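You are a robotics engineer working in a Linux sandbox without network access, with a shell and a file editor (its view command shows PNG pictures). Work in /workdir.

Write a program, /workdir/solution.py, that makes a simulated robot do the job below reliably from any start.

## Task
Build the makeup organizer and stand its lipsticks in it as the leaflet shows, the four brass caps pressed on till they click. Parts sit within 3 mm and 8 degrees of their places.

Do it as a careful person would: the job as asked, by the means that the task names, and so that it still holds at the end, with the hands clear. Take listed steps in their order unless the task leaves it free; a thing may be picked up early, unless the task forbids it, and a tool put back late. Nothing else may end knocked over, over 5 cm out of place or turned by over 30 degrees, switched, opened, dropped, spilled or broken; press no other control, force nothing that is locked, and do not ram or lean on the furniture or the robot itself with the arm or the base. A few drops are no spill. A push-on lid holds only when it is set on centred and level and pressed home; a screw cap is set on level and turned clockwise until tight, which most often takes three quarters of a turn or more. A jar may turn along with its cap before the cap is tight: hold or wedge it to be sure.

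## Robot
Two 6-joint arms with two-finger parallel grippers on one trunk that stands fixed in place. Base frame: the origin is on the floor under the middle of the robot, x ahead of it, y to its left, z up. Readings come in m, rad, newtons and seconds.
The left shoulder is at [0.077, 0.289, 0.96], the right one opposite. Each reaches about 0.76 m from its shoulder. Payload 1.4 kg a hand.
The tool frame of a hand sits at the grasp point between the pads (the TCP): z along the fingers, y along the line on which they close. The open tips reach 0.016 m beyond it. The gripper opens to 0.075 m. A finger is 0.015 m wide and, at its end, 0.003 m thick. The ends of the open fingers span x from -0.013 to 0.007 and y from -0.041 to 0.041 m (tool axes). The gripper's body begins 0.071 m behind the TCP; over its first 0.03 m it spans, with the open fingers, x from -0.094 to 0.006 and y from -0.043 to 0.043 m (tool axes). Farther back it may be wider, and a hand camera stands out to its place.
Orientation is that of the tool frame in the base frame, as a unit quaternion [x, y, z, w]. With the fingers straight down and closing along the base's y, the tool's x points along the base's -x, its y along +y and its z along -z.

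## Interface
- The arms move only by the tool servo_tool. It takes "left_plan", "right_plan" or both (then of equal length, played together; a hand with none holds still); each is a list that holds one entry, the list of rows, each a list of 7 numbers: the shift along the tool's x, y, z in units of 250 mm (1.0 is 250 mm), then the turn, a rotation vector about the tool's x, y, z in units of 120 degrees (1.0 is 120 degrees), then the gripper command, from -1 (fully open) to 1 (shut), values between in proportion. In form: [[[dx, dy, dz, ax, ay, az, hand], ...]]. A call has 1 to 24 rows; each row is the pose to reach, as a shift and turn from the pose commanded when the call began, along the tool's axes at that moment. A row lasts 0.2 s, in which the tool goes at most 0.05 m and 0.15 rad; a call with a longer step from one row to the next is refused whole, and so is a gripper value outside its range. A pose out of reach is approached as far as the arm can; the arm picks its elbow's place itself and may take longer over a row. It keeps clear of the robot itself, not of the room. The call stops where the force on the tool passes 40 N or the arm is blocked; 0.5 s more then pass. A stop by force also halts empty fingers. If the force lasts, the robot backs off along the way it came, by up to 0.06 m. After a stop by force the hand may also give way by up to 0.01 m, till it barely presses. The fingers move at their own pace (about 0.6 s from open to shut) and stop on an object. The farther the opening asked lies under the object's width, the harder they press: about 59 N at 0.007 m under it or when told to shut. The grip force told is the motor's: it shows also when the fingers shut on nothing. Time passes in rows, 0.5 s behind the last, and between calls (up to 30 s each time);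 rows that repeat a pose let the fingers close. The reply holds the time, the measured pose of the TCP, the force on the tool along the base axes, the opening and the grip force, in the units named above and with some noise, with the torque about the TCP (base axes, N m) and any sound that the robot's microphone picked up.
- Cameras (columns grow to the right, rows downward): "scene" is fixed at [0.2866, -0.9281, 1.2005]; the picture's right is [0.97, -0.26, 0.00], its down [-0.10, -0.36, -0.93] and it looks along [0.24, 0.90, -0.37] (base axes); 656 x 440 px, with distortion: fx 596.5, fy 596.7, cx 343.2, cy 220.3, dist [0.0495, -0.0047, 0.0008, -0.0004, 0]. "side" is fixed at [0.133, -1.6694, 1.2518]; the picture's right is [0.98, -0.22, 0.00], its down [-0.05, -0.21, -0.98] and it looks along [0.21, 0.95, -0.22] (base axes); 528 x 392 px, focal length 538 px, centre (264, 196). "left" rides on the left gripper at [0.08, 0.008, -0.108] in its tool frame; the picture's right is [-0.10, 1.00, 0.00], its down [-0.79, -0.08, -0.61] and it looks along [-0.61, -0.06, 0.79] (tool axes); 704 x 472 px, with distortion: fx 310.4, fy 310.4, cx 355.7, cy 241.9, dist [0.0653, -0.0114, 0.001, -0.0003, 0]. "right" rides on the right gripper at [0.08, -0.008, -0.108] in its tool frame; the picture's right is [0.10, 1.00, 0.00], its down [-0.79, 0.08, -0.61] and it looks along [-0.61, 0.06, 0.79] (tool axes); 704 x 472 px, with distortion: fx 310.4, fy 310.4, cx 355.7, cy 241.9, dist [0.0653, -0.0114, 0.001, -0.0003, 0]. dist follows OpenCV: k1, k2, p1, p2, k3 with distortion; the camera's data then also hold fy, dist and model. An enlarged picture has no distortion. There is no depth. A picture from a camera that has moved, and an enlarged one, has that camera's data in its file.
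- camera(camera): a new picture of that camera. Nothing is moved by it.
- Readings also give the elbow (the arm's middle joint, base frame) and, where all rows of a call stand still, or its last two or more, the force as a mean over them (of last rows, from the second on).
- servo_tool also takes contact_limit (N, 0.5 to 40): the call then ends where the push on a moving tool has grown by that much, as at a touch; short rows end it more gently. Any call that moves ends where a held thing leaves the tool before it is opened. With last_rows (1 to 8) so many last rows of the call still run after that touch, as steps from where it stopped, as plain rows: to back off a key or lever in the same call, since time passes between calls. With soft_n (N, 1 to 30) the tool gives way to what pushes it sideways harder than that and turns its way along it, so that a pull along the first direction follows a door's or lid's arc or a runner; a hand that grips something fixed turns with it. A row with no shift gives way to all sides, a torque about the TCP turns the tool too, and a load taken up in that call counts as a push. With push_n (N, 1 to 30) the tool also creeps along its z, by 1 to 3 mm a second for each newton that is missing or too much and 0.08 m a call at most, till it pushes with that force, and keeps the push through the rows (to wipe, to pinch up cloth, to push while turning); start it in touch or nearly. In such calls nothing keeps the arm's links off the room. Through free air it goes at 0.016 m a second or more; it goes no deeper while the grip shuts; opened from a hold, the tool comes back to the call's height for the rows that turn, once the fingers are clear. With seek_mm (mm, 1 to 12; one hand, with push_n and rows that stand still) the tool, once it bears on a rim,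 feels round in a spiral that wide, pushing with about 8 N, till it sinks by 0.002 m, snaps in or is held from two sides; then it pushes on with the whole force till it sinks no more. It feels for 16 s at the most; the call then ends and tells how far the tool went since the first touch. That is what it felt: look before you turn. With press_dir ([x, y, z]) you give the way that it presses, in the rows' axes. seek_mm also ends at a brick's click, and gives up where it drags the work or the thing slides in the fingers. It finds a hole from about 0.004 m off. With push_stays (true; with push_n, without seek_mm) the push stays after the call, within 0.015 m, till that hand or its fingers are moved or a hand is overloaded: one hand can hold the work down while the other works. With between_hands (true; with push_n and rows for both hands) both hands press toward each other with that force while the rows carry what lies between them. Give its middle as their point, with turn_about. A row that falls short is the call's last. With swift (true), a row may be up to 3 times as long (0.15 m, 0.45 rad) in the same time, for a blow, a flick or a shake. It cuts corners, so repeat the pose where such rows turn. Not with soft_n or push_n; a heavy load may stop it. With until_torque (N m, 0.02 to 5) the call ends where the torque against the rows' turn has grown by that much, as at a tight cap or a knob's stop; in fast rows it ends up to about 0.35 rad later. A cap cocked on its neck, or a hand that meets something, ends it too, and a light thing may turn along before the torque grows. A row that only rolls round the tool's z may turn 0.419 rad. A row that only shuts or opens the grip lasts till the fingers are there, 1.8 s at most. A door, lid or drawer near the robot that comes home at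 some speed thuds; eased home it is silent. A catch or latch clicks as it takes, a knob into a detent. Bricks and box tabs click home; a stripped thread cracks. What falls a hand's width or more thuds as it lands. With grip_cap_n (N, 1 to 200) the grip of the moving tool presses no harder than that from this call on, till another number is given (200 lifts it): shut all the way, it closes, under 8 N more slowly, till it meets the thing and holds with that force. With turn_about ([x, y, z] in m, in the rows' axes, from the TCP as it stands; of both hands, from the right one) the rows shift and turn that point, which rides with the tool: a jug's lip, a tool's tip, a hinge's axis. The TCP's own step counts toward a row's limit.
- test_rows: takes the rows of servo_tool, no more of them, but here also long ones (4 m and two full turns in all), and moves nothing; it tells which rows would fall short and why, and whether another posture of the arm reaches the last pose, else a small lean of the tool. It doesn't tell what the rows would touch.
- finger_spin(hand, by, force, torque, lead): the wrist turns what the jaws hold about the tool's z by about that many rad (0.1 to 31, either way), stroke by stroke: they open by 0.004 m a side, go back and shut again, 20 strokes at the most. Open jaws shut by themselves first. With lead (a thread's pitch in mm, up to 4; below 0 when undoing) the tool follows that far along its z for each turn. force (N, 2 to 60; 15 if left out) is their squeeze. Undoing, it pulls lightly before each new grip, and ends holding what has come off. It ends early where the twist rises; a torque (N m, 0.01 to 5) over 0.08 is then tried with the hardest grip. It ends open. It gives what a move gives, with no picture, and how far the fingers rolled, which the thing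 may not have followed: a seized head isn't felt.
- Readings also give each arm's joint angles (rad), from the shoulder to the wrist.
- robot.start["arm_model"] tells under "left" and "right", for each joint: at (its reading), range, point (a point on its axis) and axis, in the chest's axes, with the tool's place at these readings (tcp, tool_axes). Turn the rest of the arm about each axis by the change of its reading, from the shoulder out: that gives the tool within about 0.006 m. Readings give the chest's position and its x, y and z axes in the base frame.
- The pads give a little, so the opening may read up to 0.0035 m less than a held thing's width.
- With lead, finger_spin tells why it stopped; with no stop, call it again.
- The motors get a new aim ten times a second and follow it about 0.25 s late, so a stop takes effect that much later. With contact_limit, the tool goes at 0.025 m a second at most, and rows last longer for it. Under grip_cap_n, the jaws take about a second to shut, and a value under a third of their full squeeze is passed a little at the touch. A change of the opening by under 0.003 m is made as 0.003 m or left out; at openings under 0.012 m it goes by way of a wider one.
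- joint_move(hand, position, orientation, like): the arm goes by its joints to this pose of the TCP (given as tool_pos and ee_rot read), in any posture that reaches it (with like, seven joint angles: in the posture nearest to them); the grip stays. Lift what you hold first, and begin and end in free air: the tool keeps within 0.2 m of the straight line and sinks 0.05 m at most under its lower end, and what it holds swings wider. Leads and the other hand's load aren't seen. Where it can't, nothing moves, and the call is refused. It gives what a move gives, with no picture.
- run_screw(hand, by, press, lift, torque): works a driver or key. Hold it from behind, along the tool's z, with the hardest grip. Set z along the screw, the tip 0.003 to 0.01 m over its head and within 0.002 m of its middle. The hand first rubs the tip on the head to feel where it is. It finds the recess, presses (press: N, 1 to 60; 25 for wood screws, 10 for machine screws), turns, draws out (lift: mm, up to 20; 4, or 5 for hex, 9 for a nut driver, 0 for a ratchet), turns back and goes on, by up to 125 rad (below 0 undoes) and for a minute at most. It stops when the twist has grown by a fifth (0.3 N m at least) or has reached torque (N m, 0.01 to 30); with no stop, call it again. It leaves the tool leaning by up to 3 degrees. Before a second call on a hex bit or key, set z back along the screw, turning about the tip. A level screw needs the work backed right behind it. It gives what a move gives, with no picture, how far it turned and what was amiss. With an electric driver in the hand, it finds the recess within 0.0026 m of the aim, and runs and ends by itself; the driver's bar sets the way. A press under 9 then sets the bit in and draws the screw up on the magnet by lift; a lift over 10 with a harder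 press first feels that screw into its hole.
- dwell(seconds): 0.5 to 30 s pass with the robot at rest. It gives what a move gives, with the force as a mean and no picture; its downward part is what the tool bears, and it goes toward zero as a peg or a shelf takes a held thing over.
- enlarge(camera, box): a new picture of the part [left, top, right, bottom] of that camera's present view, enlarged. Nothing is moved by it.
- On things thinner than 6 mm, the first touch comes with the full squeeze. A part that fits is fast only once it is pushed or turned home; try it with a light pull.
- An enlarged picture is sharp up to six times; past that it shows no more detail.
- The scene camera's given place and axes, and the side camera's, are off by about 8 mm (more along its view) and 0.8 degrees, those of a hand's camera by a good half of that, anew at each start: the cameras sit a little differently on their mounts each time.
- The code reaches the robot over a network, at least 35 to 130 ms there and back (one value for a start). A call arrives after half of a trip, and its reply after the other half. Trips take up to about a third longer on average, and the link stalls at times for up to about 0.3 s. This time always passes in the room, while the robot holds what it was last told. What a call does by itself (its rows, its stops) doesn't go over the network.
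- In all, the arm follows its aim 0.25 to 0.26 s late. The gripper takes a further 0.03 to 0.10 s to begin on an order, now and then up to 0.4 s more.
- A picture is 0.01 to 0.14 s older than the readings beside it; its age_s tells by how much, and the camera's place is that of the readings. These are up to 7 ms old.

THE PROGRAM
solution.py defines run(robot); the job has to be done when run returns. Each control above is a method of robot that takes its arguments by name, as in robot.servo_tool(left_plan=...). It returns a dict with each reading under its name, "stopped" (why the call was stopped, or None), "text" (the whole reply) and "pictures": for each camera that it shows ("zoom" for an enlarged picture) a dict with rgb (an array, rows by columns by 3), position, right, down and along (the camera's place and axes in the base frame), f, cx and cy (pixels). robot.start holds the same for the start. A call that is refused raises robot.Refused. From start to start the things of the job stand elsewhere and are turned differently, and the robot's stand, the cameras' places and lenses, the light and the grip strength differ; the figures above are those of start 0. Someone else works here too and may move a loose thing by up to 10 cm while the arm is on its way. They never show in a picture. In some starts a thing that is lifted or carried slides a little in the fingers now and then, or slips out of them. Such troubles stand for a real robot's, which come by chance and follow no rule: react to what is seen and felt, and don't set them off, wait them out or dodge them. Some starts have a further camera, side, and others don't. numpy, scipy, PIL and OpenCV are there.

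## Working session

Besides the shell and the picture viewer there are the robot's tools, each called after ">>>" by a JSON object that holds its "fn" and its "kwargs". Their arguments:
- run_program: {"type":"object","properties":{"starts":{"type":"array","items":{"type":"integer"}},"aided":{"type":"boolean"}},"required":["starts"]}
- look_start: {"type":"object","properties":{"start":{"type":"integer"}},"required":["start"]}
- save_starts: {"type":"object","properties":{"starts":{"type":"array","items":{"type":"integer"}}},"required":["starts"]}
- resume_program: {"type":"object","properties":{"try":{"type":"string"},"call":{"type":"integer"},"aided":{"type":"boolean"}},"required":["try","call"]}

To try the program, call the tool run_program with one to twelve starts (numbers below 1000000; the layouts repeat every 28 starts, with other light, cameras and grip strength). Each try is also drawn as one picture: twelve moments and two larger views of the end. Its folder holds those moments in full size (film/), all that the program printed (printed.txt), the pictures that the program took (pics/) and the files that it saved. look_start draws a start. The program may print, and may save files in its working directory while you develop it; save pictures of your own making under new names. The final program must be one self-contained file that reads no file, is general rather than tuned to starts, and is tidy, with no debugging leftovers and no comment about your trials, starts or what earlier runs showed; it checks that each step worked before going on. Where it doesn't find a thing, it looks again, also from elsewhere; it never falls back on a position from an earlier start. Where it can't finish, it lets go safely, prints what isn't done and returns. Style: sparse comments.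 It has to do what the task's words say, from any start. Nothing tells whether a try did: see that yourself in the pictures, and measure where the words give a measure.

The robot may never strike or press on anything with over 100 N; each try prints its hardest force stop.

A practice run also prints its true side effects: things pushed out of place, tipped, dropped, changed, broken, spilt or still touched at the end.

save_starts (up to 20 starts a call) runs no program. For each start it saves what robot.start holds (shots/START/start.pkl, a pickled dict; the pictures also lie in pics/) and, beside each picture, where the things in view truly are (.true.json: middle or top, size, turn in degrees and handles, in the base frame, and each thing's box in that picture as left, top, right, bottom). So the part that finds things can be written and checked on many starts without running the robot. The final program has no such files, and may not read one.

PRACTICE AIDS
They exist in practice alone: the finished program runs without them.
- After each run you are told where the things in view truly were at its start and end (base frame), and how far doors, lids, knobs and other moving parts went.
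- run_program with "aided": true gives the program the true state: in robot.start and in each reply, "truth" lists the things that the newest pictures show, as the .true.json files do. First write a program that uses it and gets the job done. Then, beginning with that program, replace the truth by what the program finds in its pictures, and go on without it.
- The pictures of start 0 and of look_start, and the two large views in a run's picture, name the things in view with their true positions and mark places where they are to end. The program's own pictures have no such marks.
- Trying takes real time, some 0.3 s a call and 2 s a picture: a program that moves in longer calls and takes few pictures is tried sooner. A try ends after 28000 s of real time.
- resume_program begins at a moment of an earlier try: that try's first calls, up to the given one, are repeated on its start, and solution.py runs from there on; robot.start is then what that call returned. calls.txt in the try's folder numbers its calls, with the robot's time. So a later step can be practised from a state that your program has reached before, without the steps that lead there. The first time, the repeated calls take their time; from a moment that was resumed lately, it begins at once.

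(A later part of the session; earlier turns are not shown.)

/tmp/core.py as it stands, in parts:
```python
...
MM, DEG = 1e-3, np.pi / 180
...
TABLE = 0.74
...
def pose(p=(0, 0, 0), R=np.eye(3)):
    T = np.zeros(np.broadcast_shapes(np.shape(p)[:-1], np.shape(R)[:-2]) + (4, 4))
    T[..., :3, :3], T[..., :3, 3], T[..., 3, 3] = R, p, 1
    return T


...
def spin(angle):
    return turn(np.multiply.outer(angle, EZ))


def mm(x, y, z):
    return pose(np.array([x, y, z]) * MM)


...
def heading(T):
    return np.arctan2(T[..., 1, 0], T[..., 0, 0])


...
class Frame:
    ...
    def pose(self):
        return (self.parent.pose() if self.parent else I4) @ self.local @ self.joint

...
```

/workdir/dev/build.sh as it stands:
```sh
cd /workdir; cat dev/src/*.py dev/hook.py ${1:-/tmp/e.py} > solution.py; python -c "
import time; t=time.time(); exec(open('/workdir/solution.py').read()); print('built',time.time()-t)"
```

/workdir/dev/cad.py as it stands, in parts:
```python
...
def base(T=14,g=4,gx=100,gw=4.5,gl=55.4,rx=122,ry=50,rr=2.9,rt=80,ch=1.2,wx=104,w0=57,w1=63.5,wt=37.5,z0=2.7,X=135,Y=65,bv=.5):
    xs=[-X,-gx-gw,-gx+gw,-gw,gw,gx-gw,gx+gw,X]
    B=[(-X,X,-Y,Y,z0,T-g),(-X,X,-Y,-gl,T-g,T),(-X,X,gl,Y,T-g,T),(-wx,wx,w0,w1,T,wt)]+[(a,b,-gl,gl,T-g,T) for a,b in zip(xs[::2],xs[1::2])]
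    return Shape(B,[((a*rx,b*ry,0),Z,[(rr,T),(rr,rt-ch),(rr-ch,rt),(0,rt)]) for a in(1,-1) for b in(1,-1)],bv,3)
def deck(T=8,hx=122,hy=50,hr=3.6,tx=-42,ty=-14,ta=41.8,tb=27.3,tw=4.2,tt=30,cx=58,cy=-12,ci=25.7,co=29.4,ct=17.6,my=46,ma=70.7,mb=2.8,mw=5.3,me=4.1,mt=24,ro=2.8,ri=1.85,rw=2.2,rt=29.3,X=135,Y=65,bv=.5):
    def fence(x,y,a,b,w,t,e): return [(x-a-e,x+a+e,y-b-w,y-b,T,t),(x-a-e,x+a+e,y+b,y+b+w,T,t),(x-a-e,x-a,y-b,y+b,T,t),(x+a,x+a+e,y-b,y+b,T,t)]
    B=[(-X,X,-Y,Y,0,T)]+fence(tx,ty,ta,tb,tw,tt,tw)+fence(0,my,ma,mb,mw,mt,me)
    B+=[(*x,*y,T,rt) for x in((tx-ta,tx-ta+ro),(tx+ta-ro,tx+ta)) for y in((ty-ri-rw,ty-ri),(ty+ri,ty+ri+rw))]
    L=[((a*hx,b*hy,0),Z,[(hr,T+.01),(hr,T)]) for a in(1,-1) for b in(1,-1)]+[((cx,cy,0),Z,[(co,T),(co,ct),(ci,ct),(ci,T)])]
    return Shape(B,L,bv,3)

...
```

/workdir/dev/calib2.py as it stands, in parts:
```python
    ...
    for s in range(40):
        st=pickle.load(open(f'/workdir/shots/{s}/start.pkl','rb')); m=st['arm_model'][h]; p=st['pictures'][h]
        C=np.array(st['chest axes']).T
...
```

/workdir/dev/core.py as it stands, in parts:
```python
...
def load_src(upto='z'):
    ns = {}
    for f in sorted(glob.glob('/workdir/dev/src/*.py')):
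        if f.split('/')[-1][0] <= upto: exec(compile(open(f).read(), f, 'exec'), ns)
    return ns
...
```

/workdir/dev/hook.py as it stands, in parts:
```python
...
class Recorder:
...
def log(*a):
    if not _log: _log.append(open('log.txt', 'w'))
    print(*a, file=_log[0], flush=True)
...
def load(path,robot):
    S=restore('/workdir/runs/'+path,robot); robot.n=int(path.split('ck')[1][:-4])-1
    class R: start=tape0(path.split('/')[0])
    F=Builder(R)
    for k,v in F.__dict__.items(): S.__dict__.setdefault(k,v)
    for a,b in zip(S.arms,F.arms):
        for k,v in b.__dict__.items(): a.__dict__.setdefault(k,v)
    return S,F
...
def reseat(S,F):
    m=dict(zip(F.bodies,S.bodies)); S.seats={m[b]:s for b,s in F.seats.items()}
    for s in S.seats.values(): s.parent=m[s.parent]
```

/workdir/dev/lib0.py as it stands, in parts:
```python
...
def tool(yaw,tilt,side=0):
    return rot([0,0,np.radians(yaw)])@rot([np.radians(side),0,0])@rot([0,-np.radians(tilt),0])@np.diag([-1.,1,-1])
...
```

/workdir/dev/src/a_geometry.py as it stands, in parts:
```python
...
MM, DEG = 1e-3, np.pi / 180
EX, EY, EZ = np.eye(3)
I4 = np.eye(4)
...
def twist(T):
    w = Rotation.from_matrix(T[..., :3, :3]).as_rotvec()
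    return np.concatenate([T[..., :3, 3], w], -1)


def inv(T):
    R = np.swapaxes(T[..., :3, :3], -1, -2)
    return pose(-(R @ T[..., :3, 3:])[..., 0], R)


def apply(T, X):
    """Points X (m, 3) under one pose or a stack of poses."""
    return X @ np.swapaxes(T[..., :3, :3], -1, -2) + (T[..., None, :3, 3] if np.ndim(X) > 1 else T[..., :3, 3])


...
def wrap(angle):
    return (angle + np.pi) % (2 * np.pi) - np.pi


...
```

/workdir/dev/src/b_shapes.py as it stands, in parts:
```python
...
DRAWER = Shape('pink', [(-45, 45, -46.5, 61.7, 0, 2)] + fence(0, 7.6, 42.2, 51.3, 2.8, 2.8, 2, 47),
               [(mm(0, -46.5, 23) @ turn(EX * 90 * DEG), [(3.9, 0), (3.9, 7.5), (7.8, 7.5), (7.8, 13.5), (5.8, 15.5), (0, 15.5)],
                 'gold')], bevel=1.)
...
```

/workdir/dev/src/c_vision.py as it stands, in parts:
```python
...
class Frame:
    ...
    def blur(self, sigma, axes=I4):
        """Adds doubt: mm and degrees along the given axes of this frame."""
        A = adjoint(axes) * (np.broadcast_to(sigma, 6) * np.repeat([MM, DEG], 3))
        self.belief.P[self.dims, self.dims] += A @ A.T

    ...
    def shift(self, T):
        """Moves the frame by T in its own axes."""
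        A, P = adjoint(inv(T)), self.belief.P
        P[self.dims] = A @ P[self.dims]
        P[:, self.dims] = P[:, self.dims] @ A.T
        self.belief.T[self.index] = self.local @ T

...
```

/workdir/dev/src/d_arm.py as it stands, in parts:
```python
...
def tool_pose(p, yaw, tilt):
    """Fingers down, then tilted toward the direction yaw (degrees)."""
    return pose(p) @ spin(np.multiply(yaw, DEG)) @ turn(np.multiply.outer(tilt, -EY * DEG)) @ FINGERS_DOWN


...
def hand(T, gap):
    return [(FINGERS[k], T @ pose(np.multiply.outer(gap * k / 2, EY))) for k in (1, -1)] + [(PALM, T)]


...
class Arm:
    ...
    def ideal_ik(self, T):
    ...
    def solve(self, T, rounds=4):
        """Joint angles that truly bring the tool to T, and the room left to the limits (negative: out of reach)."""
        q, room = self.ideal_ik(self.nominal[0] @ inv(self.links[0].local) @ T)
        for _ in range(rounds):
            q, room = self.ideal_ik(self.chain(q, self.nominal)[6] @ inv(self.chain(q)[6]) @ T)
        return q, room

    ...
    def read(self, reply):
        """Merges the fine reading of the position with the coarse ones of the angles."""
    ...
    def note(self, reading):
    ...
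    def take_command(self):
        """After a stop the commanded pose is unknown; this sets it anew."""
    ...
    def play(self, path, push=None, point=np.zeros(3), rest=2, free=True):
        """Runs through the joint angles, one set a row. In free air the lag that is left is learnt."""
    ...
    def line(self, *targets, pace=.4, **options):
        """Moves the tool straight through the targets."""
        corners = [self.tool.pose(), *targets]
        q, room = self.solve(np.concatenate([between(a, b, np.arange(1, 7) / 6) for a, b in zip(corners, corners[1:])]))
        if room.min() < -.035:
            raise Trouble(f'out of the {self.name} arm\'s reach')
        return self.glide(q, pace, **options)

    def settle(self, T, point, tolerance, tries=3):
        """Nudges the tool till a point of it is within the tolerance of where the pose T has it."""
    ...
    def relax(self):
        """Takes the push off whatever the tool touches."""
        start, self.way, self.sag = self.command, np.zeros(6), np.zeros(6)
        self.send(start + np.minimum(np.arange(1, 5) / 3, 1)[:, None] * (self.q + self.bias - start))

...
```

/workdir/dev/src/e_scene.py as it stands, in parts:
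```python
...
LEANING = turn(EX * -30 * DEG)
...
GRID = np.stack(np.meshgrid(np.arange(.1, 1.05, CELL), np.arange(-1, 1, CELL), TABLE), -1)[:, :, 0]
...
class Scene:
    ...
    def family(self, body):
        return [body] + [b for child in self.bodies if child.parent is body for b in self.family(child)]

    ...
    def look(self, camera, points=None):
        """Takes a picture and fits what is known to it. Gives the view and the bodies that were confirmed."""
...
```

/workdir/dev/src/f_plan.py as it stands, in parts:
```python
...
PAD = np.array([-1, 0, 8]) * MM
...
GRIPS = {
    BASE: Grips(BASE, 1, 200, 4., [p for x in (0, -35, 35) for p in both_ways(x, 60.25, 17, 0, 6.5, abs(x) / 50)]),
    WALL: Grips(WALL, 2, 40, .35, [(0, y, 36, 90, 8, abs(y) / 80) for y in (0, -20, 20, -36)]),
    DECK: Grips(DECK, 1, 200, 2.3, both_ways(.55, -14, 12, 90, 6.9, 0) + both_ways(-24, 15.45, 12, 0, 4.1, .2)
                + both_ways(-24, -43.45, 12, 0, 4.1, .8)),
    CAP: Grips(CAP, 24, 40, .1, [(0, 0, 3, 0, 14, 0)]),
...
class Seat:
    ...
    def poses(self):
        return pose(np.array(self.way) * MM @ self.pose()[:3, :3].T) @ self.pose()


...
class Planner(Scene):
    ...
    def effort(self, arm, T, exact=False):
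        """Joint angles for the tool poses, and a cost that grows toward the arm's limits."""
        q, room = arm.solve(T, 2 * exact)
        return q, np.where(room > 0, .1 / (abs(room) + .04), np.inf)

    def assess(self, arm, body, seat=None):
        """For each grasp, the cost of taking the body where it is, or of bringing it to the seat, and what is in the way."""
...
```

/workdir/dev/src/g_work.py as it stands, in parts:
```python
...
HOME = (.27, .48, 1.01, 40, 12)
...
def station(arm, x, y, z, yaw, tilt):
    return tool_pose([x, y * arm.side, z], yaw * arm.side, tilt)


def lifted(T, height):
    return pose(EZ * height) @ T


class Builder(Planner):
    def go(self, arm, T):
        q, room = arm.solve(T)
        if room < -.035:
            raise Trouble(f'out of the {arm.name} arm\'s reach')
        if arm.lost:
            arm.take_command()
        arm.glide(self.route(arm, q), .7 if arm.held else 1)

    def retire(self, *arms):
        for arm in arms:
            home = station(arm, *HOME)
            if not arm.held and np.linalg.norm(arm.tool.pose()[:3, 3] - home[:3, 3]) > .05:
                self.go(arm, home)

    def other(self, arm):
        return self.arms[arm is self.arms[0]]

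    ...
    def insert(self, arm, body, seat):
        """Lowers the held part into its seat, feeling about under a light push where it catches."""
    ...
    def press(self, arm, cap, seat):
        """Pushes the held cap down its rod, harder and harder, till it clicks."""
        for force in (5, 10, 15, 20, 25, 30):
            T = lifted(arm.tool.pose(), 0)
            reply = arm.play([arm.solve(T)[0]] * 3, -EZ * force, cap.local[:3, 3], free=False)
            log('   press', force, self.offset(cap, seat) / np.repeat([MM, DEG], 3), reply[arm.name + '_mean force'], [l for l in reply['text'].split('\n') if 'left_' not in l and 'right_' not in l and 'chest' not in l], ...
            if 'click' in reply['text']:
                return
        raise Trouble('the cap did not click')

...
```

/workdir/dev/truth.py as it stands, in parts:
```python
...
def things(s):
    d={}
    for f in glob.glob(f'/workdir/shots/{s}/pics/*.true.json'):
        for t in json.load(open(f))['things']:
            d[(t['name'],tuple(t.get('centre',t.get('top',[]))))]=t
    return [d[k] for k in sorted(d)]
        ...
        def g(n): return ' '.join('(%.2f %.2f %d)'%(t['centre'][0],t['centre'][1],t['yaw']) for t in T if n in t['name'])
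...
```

View /workdir/runs/013_start0/film.png

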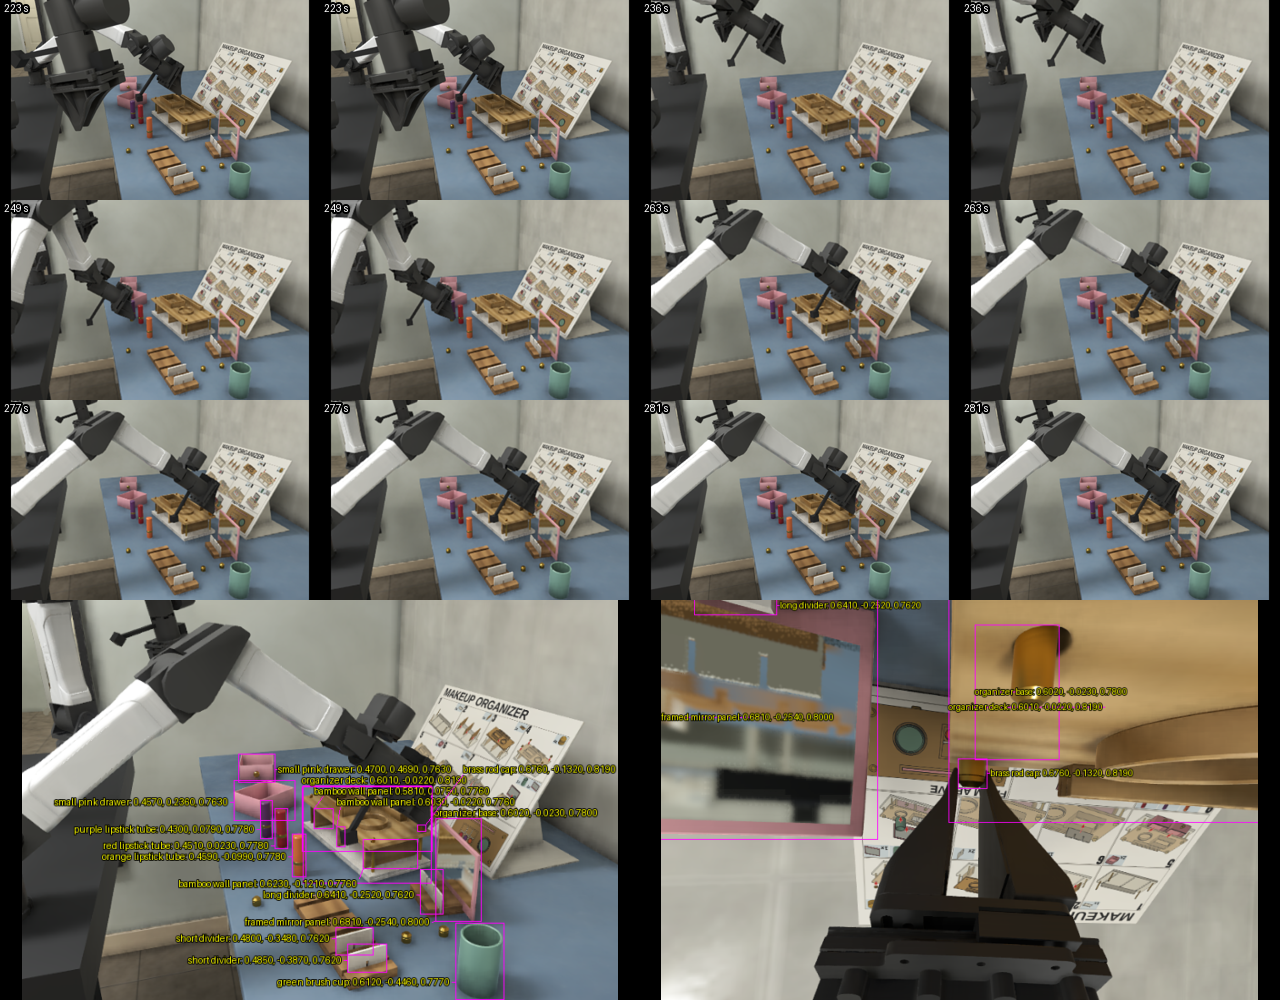

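```bash
cd /workdir; cat dev/truth.py; python dev/truth.py | cut -c1-250 | head -8; python -c "
import json; d=json.load(open('shots/5/pics/000_scene.true.json')) if __import__('os').path.exists('shots/5/pics/000_scene.true.json') else None; print(str(d)[:900])"; ls shots/5 shots/5/pics
```

```text
import json,glob,pickle,numpy as np
def things(s):
    d={}
    for f in glob.glob(f'/workdir/shots/{s}/pics/*.true.json'):
        for t in json.load(open(f))['things']:
            d[(t['name'],tuple(t.get('centre',t.get('top',[]))))]=t
    return [d[k] for k in sorted(d)]
if __name__=='__main__':
    for s in range(40):
        T=things(s)
        def g(n): return ' '.join('(%.2f %.2f %d)'%(t['centre'][0],t['centre'][1],t['yaw']) for t in T if n in t['name'])
        def h(n): return ' '.join('(%.2f %.2f)'%(t['centre'][0],t['centre'][1]) for t in T if n in t['name'])
        w=[t for t in T if 'wall' in t['name']]
        print(s,'B',g('base'),'D',g('deck'),'W',np.mean([t['centre'][:2] for t in w],0).round(2),w[0]['yaw'],'M',g('mirror'),'dr',g('drawer'),'cup',h('cup'),'L',h('lip'),'c',h('cap'),set(t['name'] for t in T)-set(t['name'] for t in things(0)) or '',set(t['foot_top_z'][0] for t in T if 'base' in t['name']))
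0 B (0.60 -0.02 -78) D (0.64 0.33 -94) W [ 0.47 -0.26] -83.0 M (0.68 -0.25 -93) dr (0.46 0.24 124) (0.47 0.47 -10) cup (0.61 -0.45) L (0.46 -0.10) (0.43 0.08) (0.45 0.02) c (0.41 -0.01)  {0.74}
1 B (0.55 0.17 4) D (0.61 0.42 -89) W [ 0.49 -0.17] -88.0 M (0.64 -0.13 -89) dr (0.42 0.35 -112) (0.44 0.55 116) cup (0.40 -0.37) L (0.47 -0.00) (0.76 -0.16) (0.33 0.18) c (0.55 0.00)  {0.74}
2 B (0.54 0.07 177) D (0.64 0.34 -87) W [ 0.52 -0.09] -91.0 M (0.68 -0.17 -117) dr (0.43 0.41 -57) (0.53 0.59 87) cup (0.51 -0.35) L (0.43 -0.05) (0.37 -0.10) (0.53 0.30) c (0.53 0.19)  {0.74}
3 B (0.61 0.07 91) D (0.66 0.45 -111) W [ 0.53 -0.18] -93.0 M (0.69 -0.21 -96) dr (0.41 0.50 114) (0.43 0.34 -72) cup (0.55 -0.42) L (0.38 0.07) (0.50 -0.08) (0.42 0.01) c (0.43 0.20)  {0.74}
4 B (0.57 -0.04 -179) D (0.65 0.33 -87) W [ 0.47 -0.32] -98.0 M (0.69 -0.29 -85) dr (0.47 0.42 69) (0.48 0.22 -107) cup (0.76 -0.46) L (0.57 0.09) (0.38 -0.41) (0.50 -0.18) c (0.56 -0.23)  {0.74}
5 B (0.60 0.14 -75) D (0.71 0.55 -176) W [ 0.53 -0.14] -80.0 M (0.71 -0.10 -99) dr (0.43 0.54 -134) (0.46 0.40 -99) cup (0.68 -0.26) L (0.47 0.17) (0.47 0.10) (0.40 0.02) c (0.39 -0.23)  {0.74}
6 B (0.64 -0.08 -94) D (0.64 0.31 74) W [ 0.5  -0.31] -72.0 M (0.76 -0.42 -107) dr (0.45 0.25 26) (0.47 -0.02 -116) cup (0.72 -0.54) L (0.75 -0.16) (0.43 -0.15) (0.51 -0.19) c (0.50 -0.52)  {0.74}
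7 B (0.56 0.16 -99) D (0.60 0.50 -75) W [ 0.47 -0.1 ] -86.0 M (0.64 -0.11 -94) dr (0.40 0.54 121) (0.42 0.39 4) cup (0.33 -0.04) L (0.43 0.12) (0.31 0.14) (0.38 0.05) c (0.67 -0.03)  {0.74}
{'time_s': 0.0, 'things': [{'name': 'organizer base', 'centre': [0.602, 0.145, 0.78], 'size': [0.27, 0.13, 0.08], 'yaw': -75.0, 'tilt': 0, 'foot_top_z': [0.74, 0.82], 'box': [324, 195, 422, 297]}, {'name': 'bamboo wall panel', 'centre': [0.52, -0.098, 0.773], 'size': [0.008, 0.11, 0.056], 'yaw': -80.0, 'tilt': 0, 'foot_top_z': [0.745, 0.801], 'box': [354, 315, 399, 349]}, {'name': 'bamboo wall panel', 'centre': [0.528, -0.142, 0.773], 'size': [0.008, 0.11, 0.056], 'yaw': -80.0, 'tilt': 0, 'foot_top_z': [0.745, 0.801], 'box': [364, 331, 410, 367]}, {'name': 'bamboo wall panel', 'centre': [0.535, -0.187, 0.773], 'size': [0.008, 0.11, 0.056], 'yaw': -80.0, 'tilt': 0, 'foot_top_z': [0.745, 0.801], 'box': [375, 348, 422, 385]}, {'name': 'organizer deck', 'centre': [0.711, 0.55, 0.755], 'size': [0.27, 0.13, 0.03], 'yaw': -176.0, 'tilt': 0, 'foot_top_z': [0.74, 0.77], 'box': [314, 126, 404, 171
shots/5:
pics
start.pkl

shots/5/pics:
000_left.json
000_left.png
000_left.true.json
000_right.json
000_right.png
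000_right.true.json
000_scene.json
000_scene.png
000_scene.true.json
000_side.json
000_side.png
000_side.true.json
```

```bash
cd /workdir; cat > dev/fake.py <<'E'
# builds a scene from the true start positions, for offline planning
import sys,pickle; sys.path.insert(0,'/workdir/dev')
from core import *
from truth import things
ns=load_src(); ns['log']=lambda *a:None; globals().update({k:v for k,v in ns.items() if not k.startswith('__')})
def scene(s):
    class R: start=pickle.load(open(f'/workdir/shots/{s}/start.pkl','rb'))
    S=Builder(R); T=things(s); g=lambda n:[t for t in T if n in t['name']]
    def put(b,t,off=(0,0,0)):
        b.put(None,pose([*t['centre'][:2],TABLE])@spin(t['yaw']*DEG)@mm(*off),0); b.known=True; b.credit=2
    put(S.base,g('base')[0]); put(S.deck,g('deck')[0]); put(S.cup,g('cup')[0])
    for b,t in zip(S.drawers,g('drawer')): put(b,t)
    for b in S.lipsticks:
        for t in g(b.name.split()[0]+' lip'): put(b,t)
    for b,t in zip(S.caps,g('cap')): put(b,t)
    w=np.mean([t['centre'][:2] for t in g('wall')],0); sh=np.mean([t['centre'][:2] for t in g('short')],0); d=sh-w
    S.racks[0].put(None,pose([*w,TABLE])@spin(np.arctan2(d[1],d[0]))@mm(-45,0,0),0)
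    m=np.array(g('mirror')[0]['centre'][:2]); l=np.array(g('long')[0]['centre'][:2]); d=m-l
    S.racks[1].put(None,pose([*l,TABLE])@spin(np.arctan2(d[1],d[0])),0)
    for r in S.racks:
        for b in S.family(r): b.known=True; b.credit=2
    S.bare[:]=(GRID[...,0]>.28)&(GRID[...,0]<.9)&(abs(GRID[...,1])<.72)
    for a in S.arms: a.note(a.solve(station(a,*HOME))[0])
    return S
E
cat > /tmp/a.py <<'E'
exec(open('/workdir/dev/fake.py').read())
for s in range(28):
    try: S=scene(s)
    except Exception as e: print(s,'ERR',repr(e)); continue
    out=[]
    for b in S.walls+S.shorts+[S.long,S.mirror,S.deck,S.cup]+S.drawers+S.lipsticks:
        out.append('%4.1f'%min(S.assess(a,b)[0].min() for a in S.arms) if b.known else '   -')
    r=S.racks[1].pose(); B=S.base.pose()
    print('%2d'%s,'B %.2f %5.2f %4d'%(*B[:2,3],heading(B)/DEG),'W',*out[:3],'S',*out[3:5],'L',out[5],'M',out[6],'(%.2f %.2f %3d)'%(*r[:2,3],heading(r)/DEG),'D',out[7],'C',out[8],'dr',*out[9:11],'l',*out[11:])
E
python /tmp/a.py
```

```text
 0 B 0.60 -0.02  -77 W  0.2  0.2  0.2 S  0.2  0.2 L  inf M  inf (0.64 -0.25  -2) D  0.4 C  0.4 dr  0.3  0.3 l  0.2  0.2  0.2
 1 B 0.55  0.17    3 W  0.2  0.2  0.2 S  0.2  0.2 L  inf M  inf (0.59 -0.13   0) D  0.4 C  0.2 dr  0.3  0.3 l  0.3  1.7  0.3
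 2 B 0.54  0.07  177 W  0.3  0.3  0.2 S  0.2  0.2 L  inf M  1.4 (0.64 -0.16 -26) D  0.4 C  0.2 dr  0.3  0.5 l  0.2  0.2  0.2
 3 B 0.61  0.07   90 W  0.3  0.2  0.2 S  0.2  0.2 L  inf M  inf (0.65 -0.20  -5) D  0.7 C  0.3 dr  0.3  0.3 l  0.2  0.2  0.2
 4 B 0.57 -0.04 -179 W  0.2  0.2  0.2 S  0.2  0.2 L  inf M  inf (0.66 -0.30   5) D  0.4 C  1.5 dr  0.3  0.3 l  0.2  0.2  0.4
 5 B 0.60  0.14  -74 W  0.2  0.2  0.2 S  0.2  0.2 L  inf M  inf (0.67 -0.09  -8) D  inf C  0.7 dr  0.3  0.3 l  0.2  0.2  0.2
 6 B 0.64 -0.08  -93 W  0.2  0.2  0.2 S  0.2  0.2 L  inf M  inf (0.73 -0.40 -17) D  0.5 C  1.2 dr  0.3  0.3 l  0.2  0.2  1.4
 7 B 0.56  0.16  -98 W  0.2  0.2  0.2 S  0.2  0.2 L  inf M  inf (0.60 -0.11  -4) D  0.4 C  0.2 dr  0.3  0.3 l  0.2  0.3  0.2
 8 B 0.56 -0.05  118 W  0.2  0.2  0.2 S  0.2  0.2 L  inf M  inf (0.59 -0.29   0) D  0.3 C  0.2 dr  0.3  0.3 l  0.2  0.2  0.2
 9 B 0.58  0.03   98 W  0.2  0.2  0.2 S  0.2  0.2 L  inf M  inf (0.64 -0.21   8) D  0.5 C  inf dr  0.3  0.3 l  0.2  0.2  0.2
10 B 0.61 -0.04 -101 W  0.2  0.2  0.2 S  0.2  0.2 L  inf M  inf (0.63 -0.33  17) D  0.3 C  0.5 dr  0.3  0.3 l  0.2  0.2  0.2
11 B 0.51  0.25  -82 W  0.2  0.2  0.2 S  0.2  0.2 L  inf M  0.9 (0.51 -0.03  -1) D  0.3 C  0.2 dr  0.3  0.3 l  0.3  0.2  0.5
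12 B 0.66  0.11  -94 W  0.3  0.2  0.2 S  0.2  0.2 L  inf M  inf (0.60 -0.15 -10) D  inf C  1.0 dr  0.3  0.4 l  0.2  inf  0.2
13 B 0.56  0.01   79 W  0.2  0.2  0.2 S  0.2  0.2 L  inf M  inf (0.62 -0.29  -2) D  0.2 C  0.3 dr  0.3  0.4 l  0.2  0.2  0.2
14 B 0.50 -0.07   -6 W  0.2  0.2  0.2 S  0.2  0.2 L  inf M  2.1 (0.56 -0.23 -11) D  0.8 C  0.7 dr  0.3  0.3 l  0.5  0.3  0.2
15 B 0.60 -0.05  -83 W  0.2  0.2  0.2 S  0.2  0.2 L  inf M  inf (0.61 -0.33  10) D  0.3 C  inf dr  0.3  0.3 l  0.2  0.4  0.2
16 B 0.58  0.00  -86 W  0.2  0.2  0.2 S  0.2  0.2 L  inf M  1.5 (0.67 -0.30 -39) D  1.1 C  0.2 dr  0.3  0.3 l  0.3  1.4  0.3
17 B 0.56 -0.07  -85 W  0.2  0.2  0.2 S  0.2  0.2 L  inf M  inf (0.63 -0.30  12) D  0.5 C  1.0 dr  0.3  0.3 l  0.2  0.2  0.2
18 B 0.46  0.00  -94 W  0.2  0.2  0.2 S  0.2  0.2 L  inf M  inf (0.58 -0.33   5) D  0.6 C  0.5 dr  0.3  0.3 l  0.2  0.4  0.2
19 B 0.58 -0.07   -6 W  0.2  0.2  0.2 S  0.2  0.2 L  inf M  inf (0.66 -0.27  22) D  0.6 C  0.2 dr  0.3  0.3 l  0.2  0.2  0.2
20 B 0.63 -0.04  -98 W  0.2  0.2  0.2 S  0.2  0.2 L  inf M  inf (0.75 -0.27  -1) D  0.5 C  0.2 dr  0.3  0.3 l  0.2  0.2  0.2
21 B 0.56 -0.11   94 W  0.2  0.2  0.2 S  0.2  0.2 L  inf M  inf (0.68 -0.32  11) D  0.2 C  0.8 dr  0.3  0.3 l  0.2  0.2  0.2
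22 B 0.61  0.03  -86 W  0.2  0.2  0.2 S  0.2  0.2 L  inf M  inf (0.66 -0.22  20) D  inf C  0.2 dr  0.3  0.3 l  0.2  0.2  0.5
23 B 0.60  0.10    1 W  0.2  0.2  0.2 S  0.2  0.2 L  inf M  inf (0.66 -0.17  22) D  0.3 C  0.2 dr  0.3  0.3 l  2.1  0.2  0.2
24 B 0.60  0.02 -175 W  0.2  0.2  0.2 S  0.2  0.2 L  inf M  inf (0.71 -0.19 -11) D  0.4 C  0.5 dr  0.3  0.3 l  0.2  0.2  0.2
25 B 0.57  0.03  -86 W  0.2  0.2  0.2 S  0.2  0.2 L  inf M  inf (0.69 -0.12  -1) D  inf C  0.6 dr  0.3  0.3 l  0.2  0.2  0.2
26 B 0.54  0.02  -92 W  0.2  0.2  0.2 S  0.2  0.2 L  inf M  inf (0.62 -0.26 -12) D  0.2 C  0.2 dr  0.3  0.3 l  0.2  0.2  0.2
27 B 0.54 -0.09  -79 W  0.2  0.2  0.2 S  0.2  0.2 L  inf M  1.5 (0.59 -0.33 -29) D  0.4 C  0.3 dr  0.3  0.3 l  0.2  0.2  0.2
```

```bash
cd /workdir; cat > /tmp/a.py <<'E'
exec(open('/workdir/dev/fake.py').read())
for s in range(28):
    S=scene(s); out=[]
    for b in [S.cup,S.deck]+S.lipsticks+S.caps[:1]:
        p=b.pose()[:3,3]; d=min(np.linalg.norm((p-a.shoulder)[:2]) for a in S.arms)
        if d>.64 or b is S.deck and s in(5,12,14,18,22,25,16): out.append('%s (%.3f %.3f %d) %.3f'%(b.name,*p[:2],heading(b.pose())/DEG,d))
    if out: print(s,*out)
S=scene(9); a=S.arms[1]
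for z in (.008,.03,.06,.07):
  for tilt in (48,54,61,68,75,82,90):
    r=np.arange(.55,.8,.002); T=tool_pose(np.c_[.06+r,0*r-.3,0*r+TABLE+z],0,tilt)@pose(-PAD); q,room=a.ideal_ik(T)
    low=min(apply(t,sh.hull)[:,2].min() for sh,t in hand(T[0],.04))-TABLE
    print(z,tilt,'%.3f'%r[room>0].max(),'%.3f'%r[room>-.035].max(),'low %.0f'%(low/MM),end=' | ')
  print()
print([ (j['range']) for j in S.robot.start['arm_model']['right']['joints']] if 'joints' in S.robot.start['arm_model']['right'] else S.robot.start['arm_model']['right'])
E
python /tmp/a.py
```

```text
1 purple lipstick (0.761 -0.158 44) 0.715
4 cup (0.761 -0.457 17) 0.718
5 deck (0.711 0.550 -176) 0.697
6 cup (0.718 -0.542 -164) 0.701 orange lipstick (0.754 -0.164 50) 0.707
7 cap (0.670 -0.034 142) 0.665
9 cup (0.790 -0.252 44) 0.732
11 cap (0.649 0.021 -49) 0.652
12 cup (0.733 -0.295 -149) 0.673 deck (0.785 0.363 -11) 0.728 purple lipstick (0.773 0.031 -102) 0.762
14 deck (0.668 0.411 -37) 0.618
15 cup (0.751 -0.362 -43) 0.694 cap (0.713 -0.205 -19) 0.660
16 deck (0.744 0.395 -97) 0.691 purple lipstick (0.706 -0.018 -52) 0.705
17 cup (0.710 -0.435 -23) 0.664
18 deck (0.628 0.307 174) 0.568
21 cup (0.671 -0.536 133) 0.655
22 deck (0.729 0.395 -124) 0.676
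23 red lipstick (0.776 0.324 -143) 0.716
25 deck (0.742 0.429 155) 0.694
0.008 48 0.684 0.690 low -3 | 0.008 54 0.702 0.708 low -3 | 0.008 61 0.722 0.728 low -23 | 0.008 68 0.736 0.742 low -42 | 0.008 75 0.746 0.752 low -61 | 0.008 82 0.750 0.756 low -79 | 0.008 90 0.748 0.754 low -98 | 
0.03 48 0.684 0.690 low 19 | 0.03 54 0.704 0.710 low 19 | 0.03 61 0.724 0.730 low -1 | 0.03 68 0.738 0.744 low -20 | 0.03 75 0.750 0.756 low -39 | 0.03 82 0.756 0.762 low -57 | 0.03 90 0.754 0.760 low -76 | 
0.06 48 0.682 0.688 low 49 | 0.06 54 0.704 0.710 low 49 | 0.06 61 0.724 0.730 low 29 | 0.06 68 0.742 0.748 low 10 | 0.06 75 0.754 0.760 low -9 | 0.06 82 0.762 0.768 low -27 | 0.06 90 0.762 0.768 low -46 | 
0.07 48 0.682 0.688 low 59 | 0.07 54 0.702 0.708 low 59 | 0.07 61 0.724 0.730 low 39 | 0.07 68 0.742 0.748 low 20 | 0.07 75 0.754 0.760 low 1 | 0.07 82 0.762 0.768 low -17 | 0.07 90 0.764 0.770 low -36 | 
{'at': [-0.58381, 0.08203, 0.0, 1.62001, 1.43326, 1.58389, -0.58154], 'range': [[-2.58309, 3.01942], [-1.53589, 2.05949], [0.0, 0.0], [0.03491, 3.05433], [-1.53589, 1.53589], [0.03491, 3.10669], [-2.05949, 2.05949]], 'point': [[0.06, -0.3, -0.0409], [0.0767, -0.311, 0.0], [0.0767, -0.311, 0.0], [0.0947, -0.3229, 0.2631], [0.3039, -0.4611, 0.2906], [0.3373, -0.4832, 0.2168], [0.3043, -0.4619, 0.1813]], 'axis': [[0.0, 0.0, 1.0], [0.5512, 0.8344, 0.0], [0.0, 0.0, 0.0], [0.5512, 0.8344, 0.0], [0.5512, 0.8344, 0.0], [-0.8344, 0.5512, -0.0064], [-0.0019, -0.0145, -0.9999]], 'slides': [False, False, False, False, False, False, False], 'tcp': [0.26, -0.4637, 0.0504], 'tool_axes': [[-1.0, 0.0023, 0.0019], [0.0023, 0.9999, -0.0145], [-0.0019, -0.0145, -0.9999]]}
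```

```bash
cd /workdir; cat > /tmp/e.py <<'E'
def tr(robot,n): return [(t['centre'],t['yaw'],t['tilt']) for t in robot.truth if n in t['name']]
def run(robot):
    robot=Recorder(robot); S,F=load('010_start0/ck22.pkl',robot); reseat(S,F)
    S.leaflet.put(None,pose([.79,-.02,.745])@spin(-1.5)@LEANING,0)
    def test(arm,body,p,yaw,tilt,gap,moves,name):
        tip=np.array([-9*(tilt<5)+7*(tilt>=5),0,16])*MM
        G=tool_pose(np.array(p)*MM,yaw,tilt)@pose(-tip)
        S.retire(S.other(arm)); arm.opening=gap
        S.go(arm,lifted(body.pose()@G,.05)); S.look(arm.camera)
        for force,d,yw in moves:
          try:
            arm.line(lifted(body.pose()@G,.012)); S.look(arm.camera); log('before',tr(robot,name))
            arm.settle(lifted(body.pose()@G,.003),tip,1.5*MM)
            B=body.pose(); q=arm.solve(B@G)[0]
            r=arm.play([q]*6,-EZ*force,tip,free=False); log(' pressed',twist(inv(B)@arm.tool.pose()@inv(G))/np.repeat([MM,DEG],3),r[arm.name+'_mean force'])
            B2=pose(np.array(d)*MM)@B@spin(yw*DEG)
            r=arm.line(B2@G,pace=.1,push=-EZ*force,point=tip,free=False); log(' dragged',force,d,yw,twist(inv(B2)@arm.tool.pose()@inv(G))/np.repeat([MM,DEG],3),r[arm.name+'_mean force'])
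            body.shift(inv(B)@B2)
          except Trouble as t: log('TROUBLE',t); arm.take_command()
          arm.relax(); arm.line(lifted(arm.tool.pose(),.03)); body.blur([20,20,0,0,0,15]); S.look(arm.camera); S.look(S.fixed[0]); log('after',tr(robot,name),body.pose()[:2,3]*1000,heading(body.pose())/DEG)
    try:
        test(S.arms[1],S.racks[1],(-11,0,14.3),0,45,.05,[(2,(-20,0,0),0),(4,(-25,0,0),0),(6,(-25,0,0),0),(4,(0,0,0),-20),(4,(40,0,0),0)],'mirror')
        S.retire(S.arms[1])
        test(S.arms[0],S.base,(-50,0,14),55,35,.07,[(3,(-25,0,0),0),(6,(-25,0,0),0),(8,(0,25,0),0),(8,(0,0,0),-20)],'base')
    except Trouble as t: print('TROUBLE',t)
E
sh dev/build.sh
```

```text
built 0.6339991092681885
```

>>> {"fn": "resume_program", "kwargs": {"try": "010_start0", "call": 21, "aided": true}}

```text
start 0: the program ran to its end; ended at 210 s after 104 calls; force stops 0; side effects: none; picture: runs/014_start0/film.png
truly, at the start (base frame, m): organizer base middle [0.602, -0.023, 0.78], turned -78.0 degrees; bamboo wall panel middle [0.464, -0.219, 0.773], turned -83.0 degrees; bamboo wall panel middle [0.469, -0.264, 0.773], turned -83.0 degrees; bamboo wall panel middle [0.475, -0.309, 0.773], turned -83.0 degrees; organizer deck middle [0.642, 0.331, 0.755], turned -94.0 degrees; small pink drawer middle [0.47, 0.469, 0.763], turned -10.0 degrees; small pink drawer middle [0.457, 0.236, 0.763], turned 124.0 degrees; long divider middle [0.641, -0.252, 0.762], turned -3.0 degrees; short divider middle [0.48, -0.348, 0.762], turned -83.0 degrees; short divider middle [0.485, -0.388, 0.762], turned -83.0 degrees; framed mirror panel middle [0.681, -0.254, 0.8], turned -93.0 degrees; green brush cup middle [0.612, -0.446, 0.777], turned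 54.0 degrees; red lipstick tube middle [0.451, 0.023, 0.778], turned -92.0 degrees; purple lipstick tube middle [0.43, 0.079, 0.778], turned 45.0 degrees; orange lipstick tube middle [0.459, -0.099, 0.778], turned -102.0 degrees; brass rod cap middle [0.411, -0.007, 0.747], turned -62.0 degrees
truly, at the end (base frame, m): organizer base middle [0.602, -0.023, 0.78], turned -78.0 degrees; bamboo wall panel middle [0.494, -0.225, 0.773], turned -93.0 degrees; bamboo wall panel middle [0.492, -0.274, 0.773], turned -93.0 degrees; bamboo wall panel middle [0.489, -0.316, 0.773], turned -93.0 degrees; organizer deck middle [0.642, 0.331, 0.755], turned -94.0 degrees; small pink drawer middle [0.47, 0.469, 0.763], turned -10.0 degrees; small pink drawer middle [0.457, 0.236, 0.763], turned 124.0 degrees; long divider middle [0.709, -0.246, 0.762], turned 13.0 degrees; short divider middle [0.487, -0.356, 0.762], turned -93.0 degrees; short divider middle [0.485, -0.395, 0.762], turned -93.0 degrees; framed mirror panel middle [0.738, -0.24, 0.8], turned -77.0 degrees; green brush cup middle [0.612, -0.446, 0.777], turned 54.0 degrees; red lipstick tube middle [0.451, 0.023, 0.778], turned -92.0 degrees; purple lipstick tube middle [0.43, 0.079, 0.778], turned 45.0 degrees; orange lipstick tube middle [0.459, -0.099, 0.778], turned -102.0 degrees; brass rod cap middle [0.411, -0.007, 0.747], turned -62.0 degrees
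```

```bash
cd /workdir; grep -v "guess\|sense\|  look\|picture" runs/014_start0/log.txt | cut -c1-200
```

```text
before [([0.681, -0.254, 0.8], -93.0, 0)]
 pressed [-0.78  0.87 16.09 -0.57  0.41  0.49] [-6.84, -0.82, 16.53]
 dragged 2 (-20, 0, 0) 0 [20.84  4.24 28.48  0.17 -4.39  0.53] [6.4, 0.3, 10.33]
after [([0.681, -0.254, 0.8], -93.0, 0)] [ 656.45 -247.11] -3.066415762154205
   refit mirror rack
before [([0.681, -0.254, 0.8], -93.0, 0)]
 pressed [ 4.56  3.47 19.6   0.09 -0.84  0.31] [-6.26, 0.58, 19.9]
 dragged 4 (-25, 0, 0) 0 [31.79  4.87 36.21  1.17 -7.16  0.28] [7.95, 0.71, 12.8]
after [([0.682, -0.254, 0.8], -93.0, 0)] [ 657.05 -245.5 ] -2.76744080575689
   refit mirror rack
before [([0.683, -0.254, 0.8], -93.0, 0)]
 pressed [ 4.4   0.47 18.9   0.06 -0.85 -0.12] [1.24, 1.45, 22.75]
 dragged 6 (-25, 0, 0) 0 [29.99  2.78 34.4   1.04 -6.82 -0.03] [8.25, 0.72, 16.75]
   refit mirror rack
   refit wall
after [([0.684, -0.254, 0.8], -93.0, 0)] [ 658.18 -245.2 ] -2.5496120188338205
   refit mirror rack
before [([0.684, -0.254, 0.8], -93.0, 0)]
 pressed [-5.85 -1.15 13.71 -0.41  1.42 -0.05] [-6.74, 2.17, 26.3]
 dragged 4 (0, 0, 0) -20 [14.07  3.49 -1.33  2.12 -2.95 -0.47] [-6.54, -1.98, 10.18]
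   refit wall rack
   refit wall
   refit wall
   refit wall
   refit short divider
   refit short divider
   refit mirror
after [([0.71, -0.253, 0.8], -94.0, 10)] [ 692.62 -243.28] -4.3339429204464635
   refit mirror rack
   refit long divider
   refit mirror
before [([0.725, -0.248, 0.8], -87.0, 10)]
 pressed [ 3.07 -0.2  -0.03  0.26 -1.05 -0.11] [4.74, 0.71, 5.31]
TROUBLE out of the right arm's reach
   refit wall rack
   refit wall
   refit wall
   refit wall
   refit short divider
   refit short divider
after [([0.738, -0.24, 0.8], -77.0, 10)] [ 720.47 -237.36] 13.437634530752979
before [([0.602, -0.023, 0.78], -78.0, 0)]
 pressed [-0.65 -1.23 -0.84 -0.08  0.24  0.11] [-0.24, 0.26, 5.98]
 dragged 3 (-25, 0, 0) 0 [ 0.66 11.54 -0.16  1.41 -0.85  0.8 ] [9.99, -3.66, 0.0]
after [([0.602, -0.023, 0.78], -78.0, 0)] [612.19 -15.43] -77.14809463199096
before [([0.602, -0.023, 0.78], -78.0, 0)]
 pressed [-2.04 -2.95 -2.33 -0.47  0.31 -0.2 ] [2.68, -2.41, 9.02]
 dragged 6 (-25, 0, 0) 0 [ 1.56 14.15  0.02  1.96 -1.24  0.9 ] [10.28, -3.43, 1.69]
after [([0.602, -0.023, 0.78], -78.0, 0)] [612.13 -16.19] -77.34024419023228
before [([0.602, -0.023, 0.78], -78.0, 0)]
 pressed [-1.87 -1.65 -2.22 -0.37  0.27 -0.03] [0.45, -1.09, 10.53]
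 dragged 8 (0, 25, 0) 0 [20.26 -9.1   0.3   0.35 -1.85 -2.75] [6.59, -7.28, 4.37]
after [([0.602, -0.023, 0.78], -78.0, 0)] [614.6  -18.13] -78.26568665895273
before [([0.602, -0.023, 0.78], -78.0, 0)]
 pressed [-1.6  -3.15 -2.47 -0.62  0.48 -0.15] [-1.15, 1.62, 9.68]
 dragged 8 (0, 0, 0) -20 [ -1.01 -27.76  -2.93  -5.69   1.48   0.71] [-12.56, 3.31, 13.36]
after [([0.602, -0.023, 0.78], -78.0, 0)] [617.01 -17.86] -80.03223870625048
```

```bash
cd /workdir; cat > /tmp/a.py <<'E'
exec(open('/workdir/dev/fake.py').read())
S=scene(0)
print([int(round(wrap((([t for t in things(s) if 'mirror' in t['name']][0]['yaw'])*DEG-heading(scene(s).racks[1].pose())))/DEG)) for s in range(28)])
S.deck.put(S.base,S.seats[S.deck].T,0); S.base.put(None,I4,0)
L,R=S.arms
xs=np.arange(.38,.59,.04); ys=np.arange(-.15,.31,.075)
def cost(b,arms,B):
    g=GRIPS[b.shape]; way=S.seats[b].poses()[[0,-1]]
    rows=slice(None) if b.shape is not DRAWER else (g.T[:,0,1,3]<-.015)
    T=B[:,None,None,None]@way[:,None,None]@g.T[rows][:,::(3 if g.T.shape[1]>2 else 1)]
    return np.min([(S.effort(a,T)[1].max(1)+g.cost[rows][:,None]/2).min((1,2)) for a in arms],0)
for yaw in (-135,-120,-105,-90,-75,-60,-45,-30,0,90,180):
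    B=np.array([pose([x,y,TABLE])@spin(yaw*DEG) for x in xs for y in ys])
    C={'w':[cost(b,[R],B) for b in S.walls],'L':[cost(S.long,[R],B)],'s':[cost(b,[R],B) for b in S.shorts],'M':[cost(S.mirror,[R],B)],'D':[cost(S.deck,[L],B)],'d':[cost(b,[L],B) for b in S.drawers],'c':[cost(b,[L,R],B) for b in S.caps]}
    K=list(C); M=np.array([np.max(C[k],0) for k in K]); print('yaw',yaw,' y=',ys)
    for i,x in enumerate(xs): print('  %.2f'%x,' '.join('%4.1f%s'%(M[:,i*len(ys)+j].max(),K[M[:,i*len(ys)+j].argmax()]) for j in range(len(ys))))
E
python /tmp/a.py
```

```text
[-90, -89, -90, -90, -91, -90, -89, -90, -90, -90, -90, -90, -91, -90, -89, -89, -89, -91, -89, -90, -91, -90, -90, -90, -89, -91, -89, -89]
yaw -135  y= [-0.15 -0.07  0.    0.07  0.15  0.23  0.3 ]
  0.38  0.4w  0.5w  infw  infw  infw  infw  infw
  0.42  0.4D  1.6w  infw  infw  infw  infw  infw
  0.46  0.7w  infw  infw  infw  infw  infw  infw
  0.50  1.3w  infw  infw  infw  infw  infw  infw
  0.54  2.8w  infw  infw  infw  infw  infw  infw
  0.58  infw  infw  infw  infw  infw  infw  infw
yaw -120  y= [-0.15 -0.07  0.    0.07  0.15  0.23  0.3 ]
  0.38  0.4c  0.4w  1.9w  infw  infw  infw  infw
  0.42  0.5D  0.5w  infw  infw  infw  infw  infw
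  0.46  0.5D  0.9w  infw  infw  infw  infw  infw
  0.50  0.7D  1.2w  infw  infw  infw  infw  infw
  0.54  0.9w  1.8w  infw  infw  infw  infw  infw
  0.58  1.2w  infw  infw  infw  infw  infw  infw
yaw -105  y= [-0.15 -0.07  0.    0.07  0.15  0.23  0.3 ]
  0.38  0.5D  0.3d  0.6w  3.0w  infw  infw  infw
  0.42  0.5D  0.3w  0.8w  infw  infw  infw  infw
  0.46  0.6D  0.5w  1.0w  infw  infw  infw  infw
  0.50  0.8D  0.7M  1.3w  infw  infw  infw  infw
  0.54  1.0M  1.0M  1.6w  infw  infw  infw  infw
  0.58  2.0D  1.4M  2.8w  infw  infw  infw  infw
yaw -90  y= [-0.15 -0.07  0.    0.07  0.15  0.23  0.3 ]
  0.38  0.5D  0.3D  0.4M  0.8w  infw  infw  infw
  0.42  0.7D  0.4M  0.6M  1.0w  infw  infw  infw
  0.46  0.9D  0.7M  0.8M  1.1w  infw  infw  infw
  0.50  1.5M  1.2M  1.3M  1.4M  infw  infw  infw
  0.54  infM  3.2M  3.0M  infM  infw  infw  infw
  0.58  infM  infM  infM  infM  infw  infw  infw
yaw -75  y= [-0.15 -0.07  0.    0.07  0.15  0.23  0.3 ]
  0.38  0.5D  0.4M  0.6M  0.9M  1.2M  infw  infw
  0.42  0.8M  0.7M  1.0M  1.3M  1.9M  infw  infw
  0.46  2.2M  2.0M  2.0M  infM  infM  infw  infw
  0.50  infM  infM  infM  infM  infM  infw  infw
  0.54  infM  infM  infM  infL  infL  infw  infw
  0.58  infL  infL  infL  infL  infL  infw  infw
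yaw -60  y= [-0.15 -0.07  0.    0.07  0.15  0.23  0.3 ]
  0.38  0.7d  1.0M  1.4M  2.2M  infM  infM  infw
  0.42  0.9M  infM  infM  infM  infM  infL  infw
  0.46  1.5M  infM  infM  infM  infL  infL  infw
  0.50  infM  infM  infL  infL  infL  infL  infw
  0.54  infM  infL  infL  infL  infL  infL  infw
  0.58  infM  infL  infL  infL  infL  infw  infw
yaw -45  y= [-0.15 -0.07  0.    0.07  0.15  0.23  0.3 ]
  0.38  1.3d  0.7M  infM  infM  infL  infL  infL
  0.42  1.4d  1.1M  infM  infM  infL  infL  infL
  0.46  1.6d  1.8M  infM  infL  infL  infL  infL
  0.50  2.5d  3.0M  infL  infL  infL  infL  infL
  0.54  infd  infM  infL  infL  infL  infL  infw
  0.58  infd  infM  infL  infL  infL  infL  infw
yaw -30  y= [-0.15 -0.07  0.    0.07  0.15  0.23  0.3 ]
  0.38  1.8d  0.9d  1.0M  infM  infL  infL  infL
  0.42  infd  1.2d  1.4M  infM  infL  infL  infL
  0.46  infd  1.4d  1.9M  infM  infL  infL  infL
  0.50  infd  1.7d  3.1M  infL  infL  infL  infL
  0.54  infd  infd  infM  infL  infL  infL  infw
  0.58  infd  infd  infM  infL  infL  infw  infw
yaw 0  y= [-0.15 -0.07  0.    0.07  0.15  0.23  0.3 ]
  0.38  1.7d  0.9d  0.6d  0.7M  1.4M  infM  infw
  0.42  infd  1.2d  0.8d  0.9w  1.5M  infM  infw
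  0.46  infd  1.6d  1.1w  1.3w  1.8M  infw  infw
  0.50  infw  infd  2.1w  3.2w  infw  infw  infw
  0.54  infw  infw  infw  infw  infw  infw  infw
  0.58  infw  infw  infw  infw  infw  infw  infw
yaw 90  y= [-0.15 -0.07  0.    0.07  0.15  0.23  0.3 ]
  0.38  1.7d  0.9d  0.6d  0.8w  infw  infw  infw
  0.42  infd  1.2d  0.8d  1.0w  infw  infw  infw
  0.46  infd  1.6d  1.0d  1.1w  infw  infw  infw
  0.50  infd  infd  1.4d  1.4w  infw  infw  infw
  0.54  infD  infd  2.7d  1.6w  infw  infw  infw
  0.58  infL  infd  infd  2.8d  infw  infw  infw
yaw 180  y= [-0.15 -0.07  0.    0.07  0.15  0.23  0.3 ]
  0.38  0.4D  0.3c  0.4w  0.6w  1.0L  infL  infw
  0.42  0.6D  0.5w  0.6w  0.9w  1.3w  infL  infw
  0.46  0.8w  0.9w  1.1w  1.3w  1.8w  infw  infw
  0.50  infw  2.2w  2.1w  3.2w  infw  infw  infw
  0.54  infw  infw  infw  infw  infw  infw  infw
  0.58  infw  infw  infw  infw  infw  infw  infw
```

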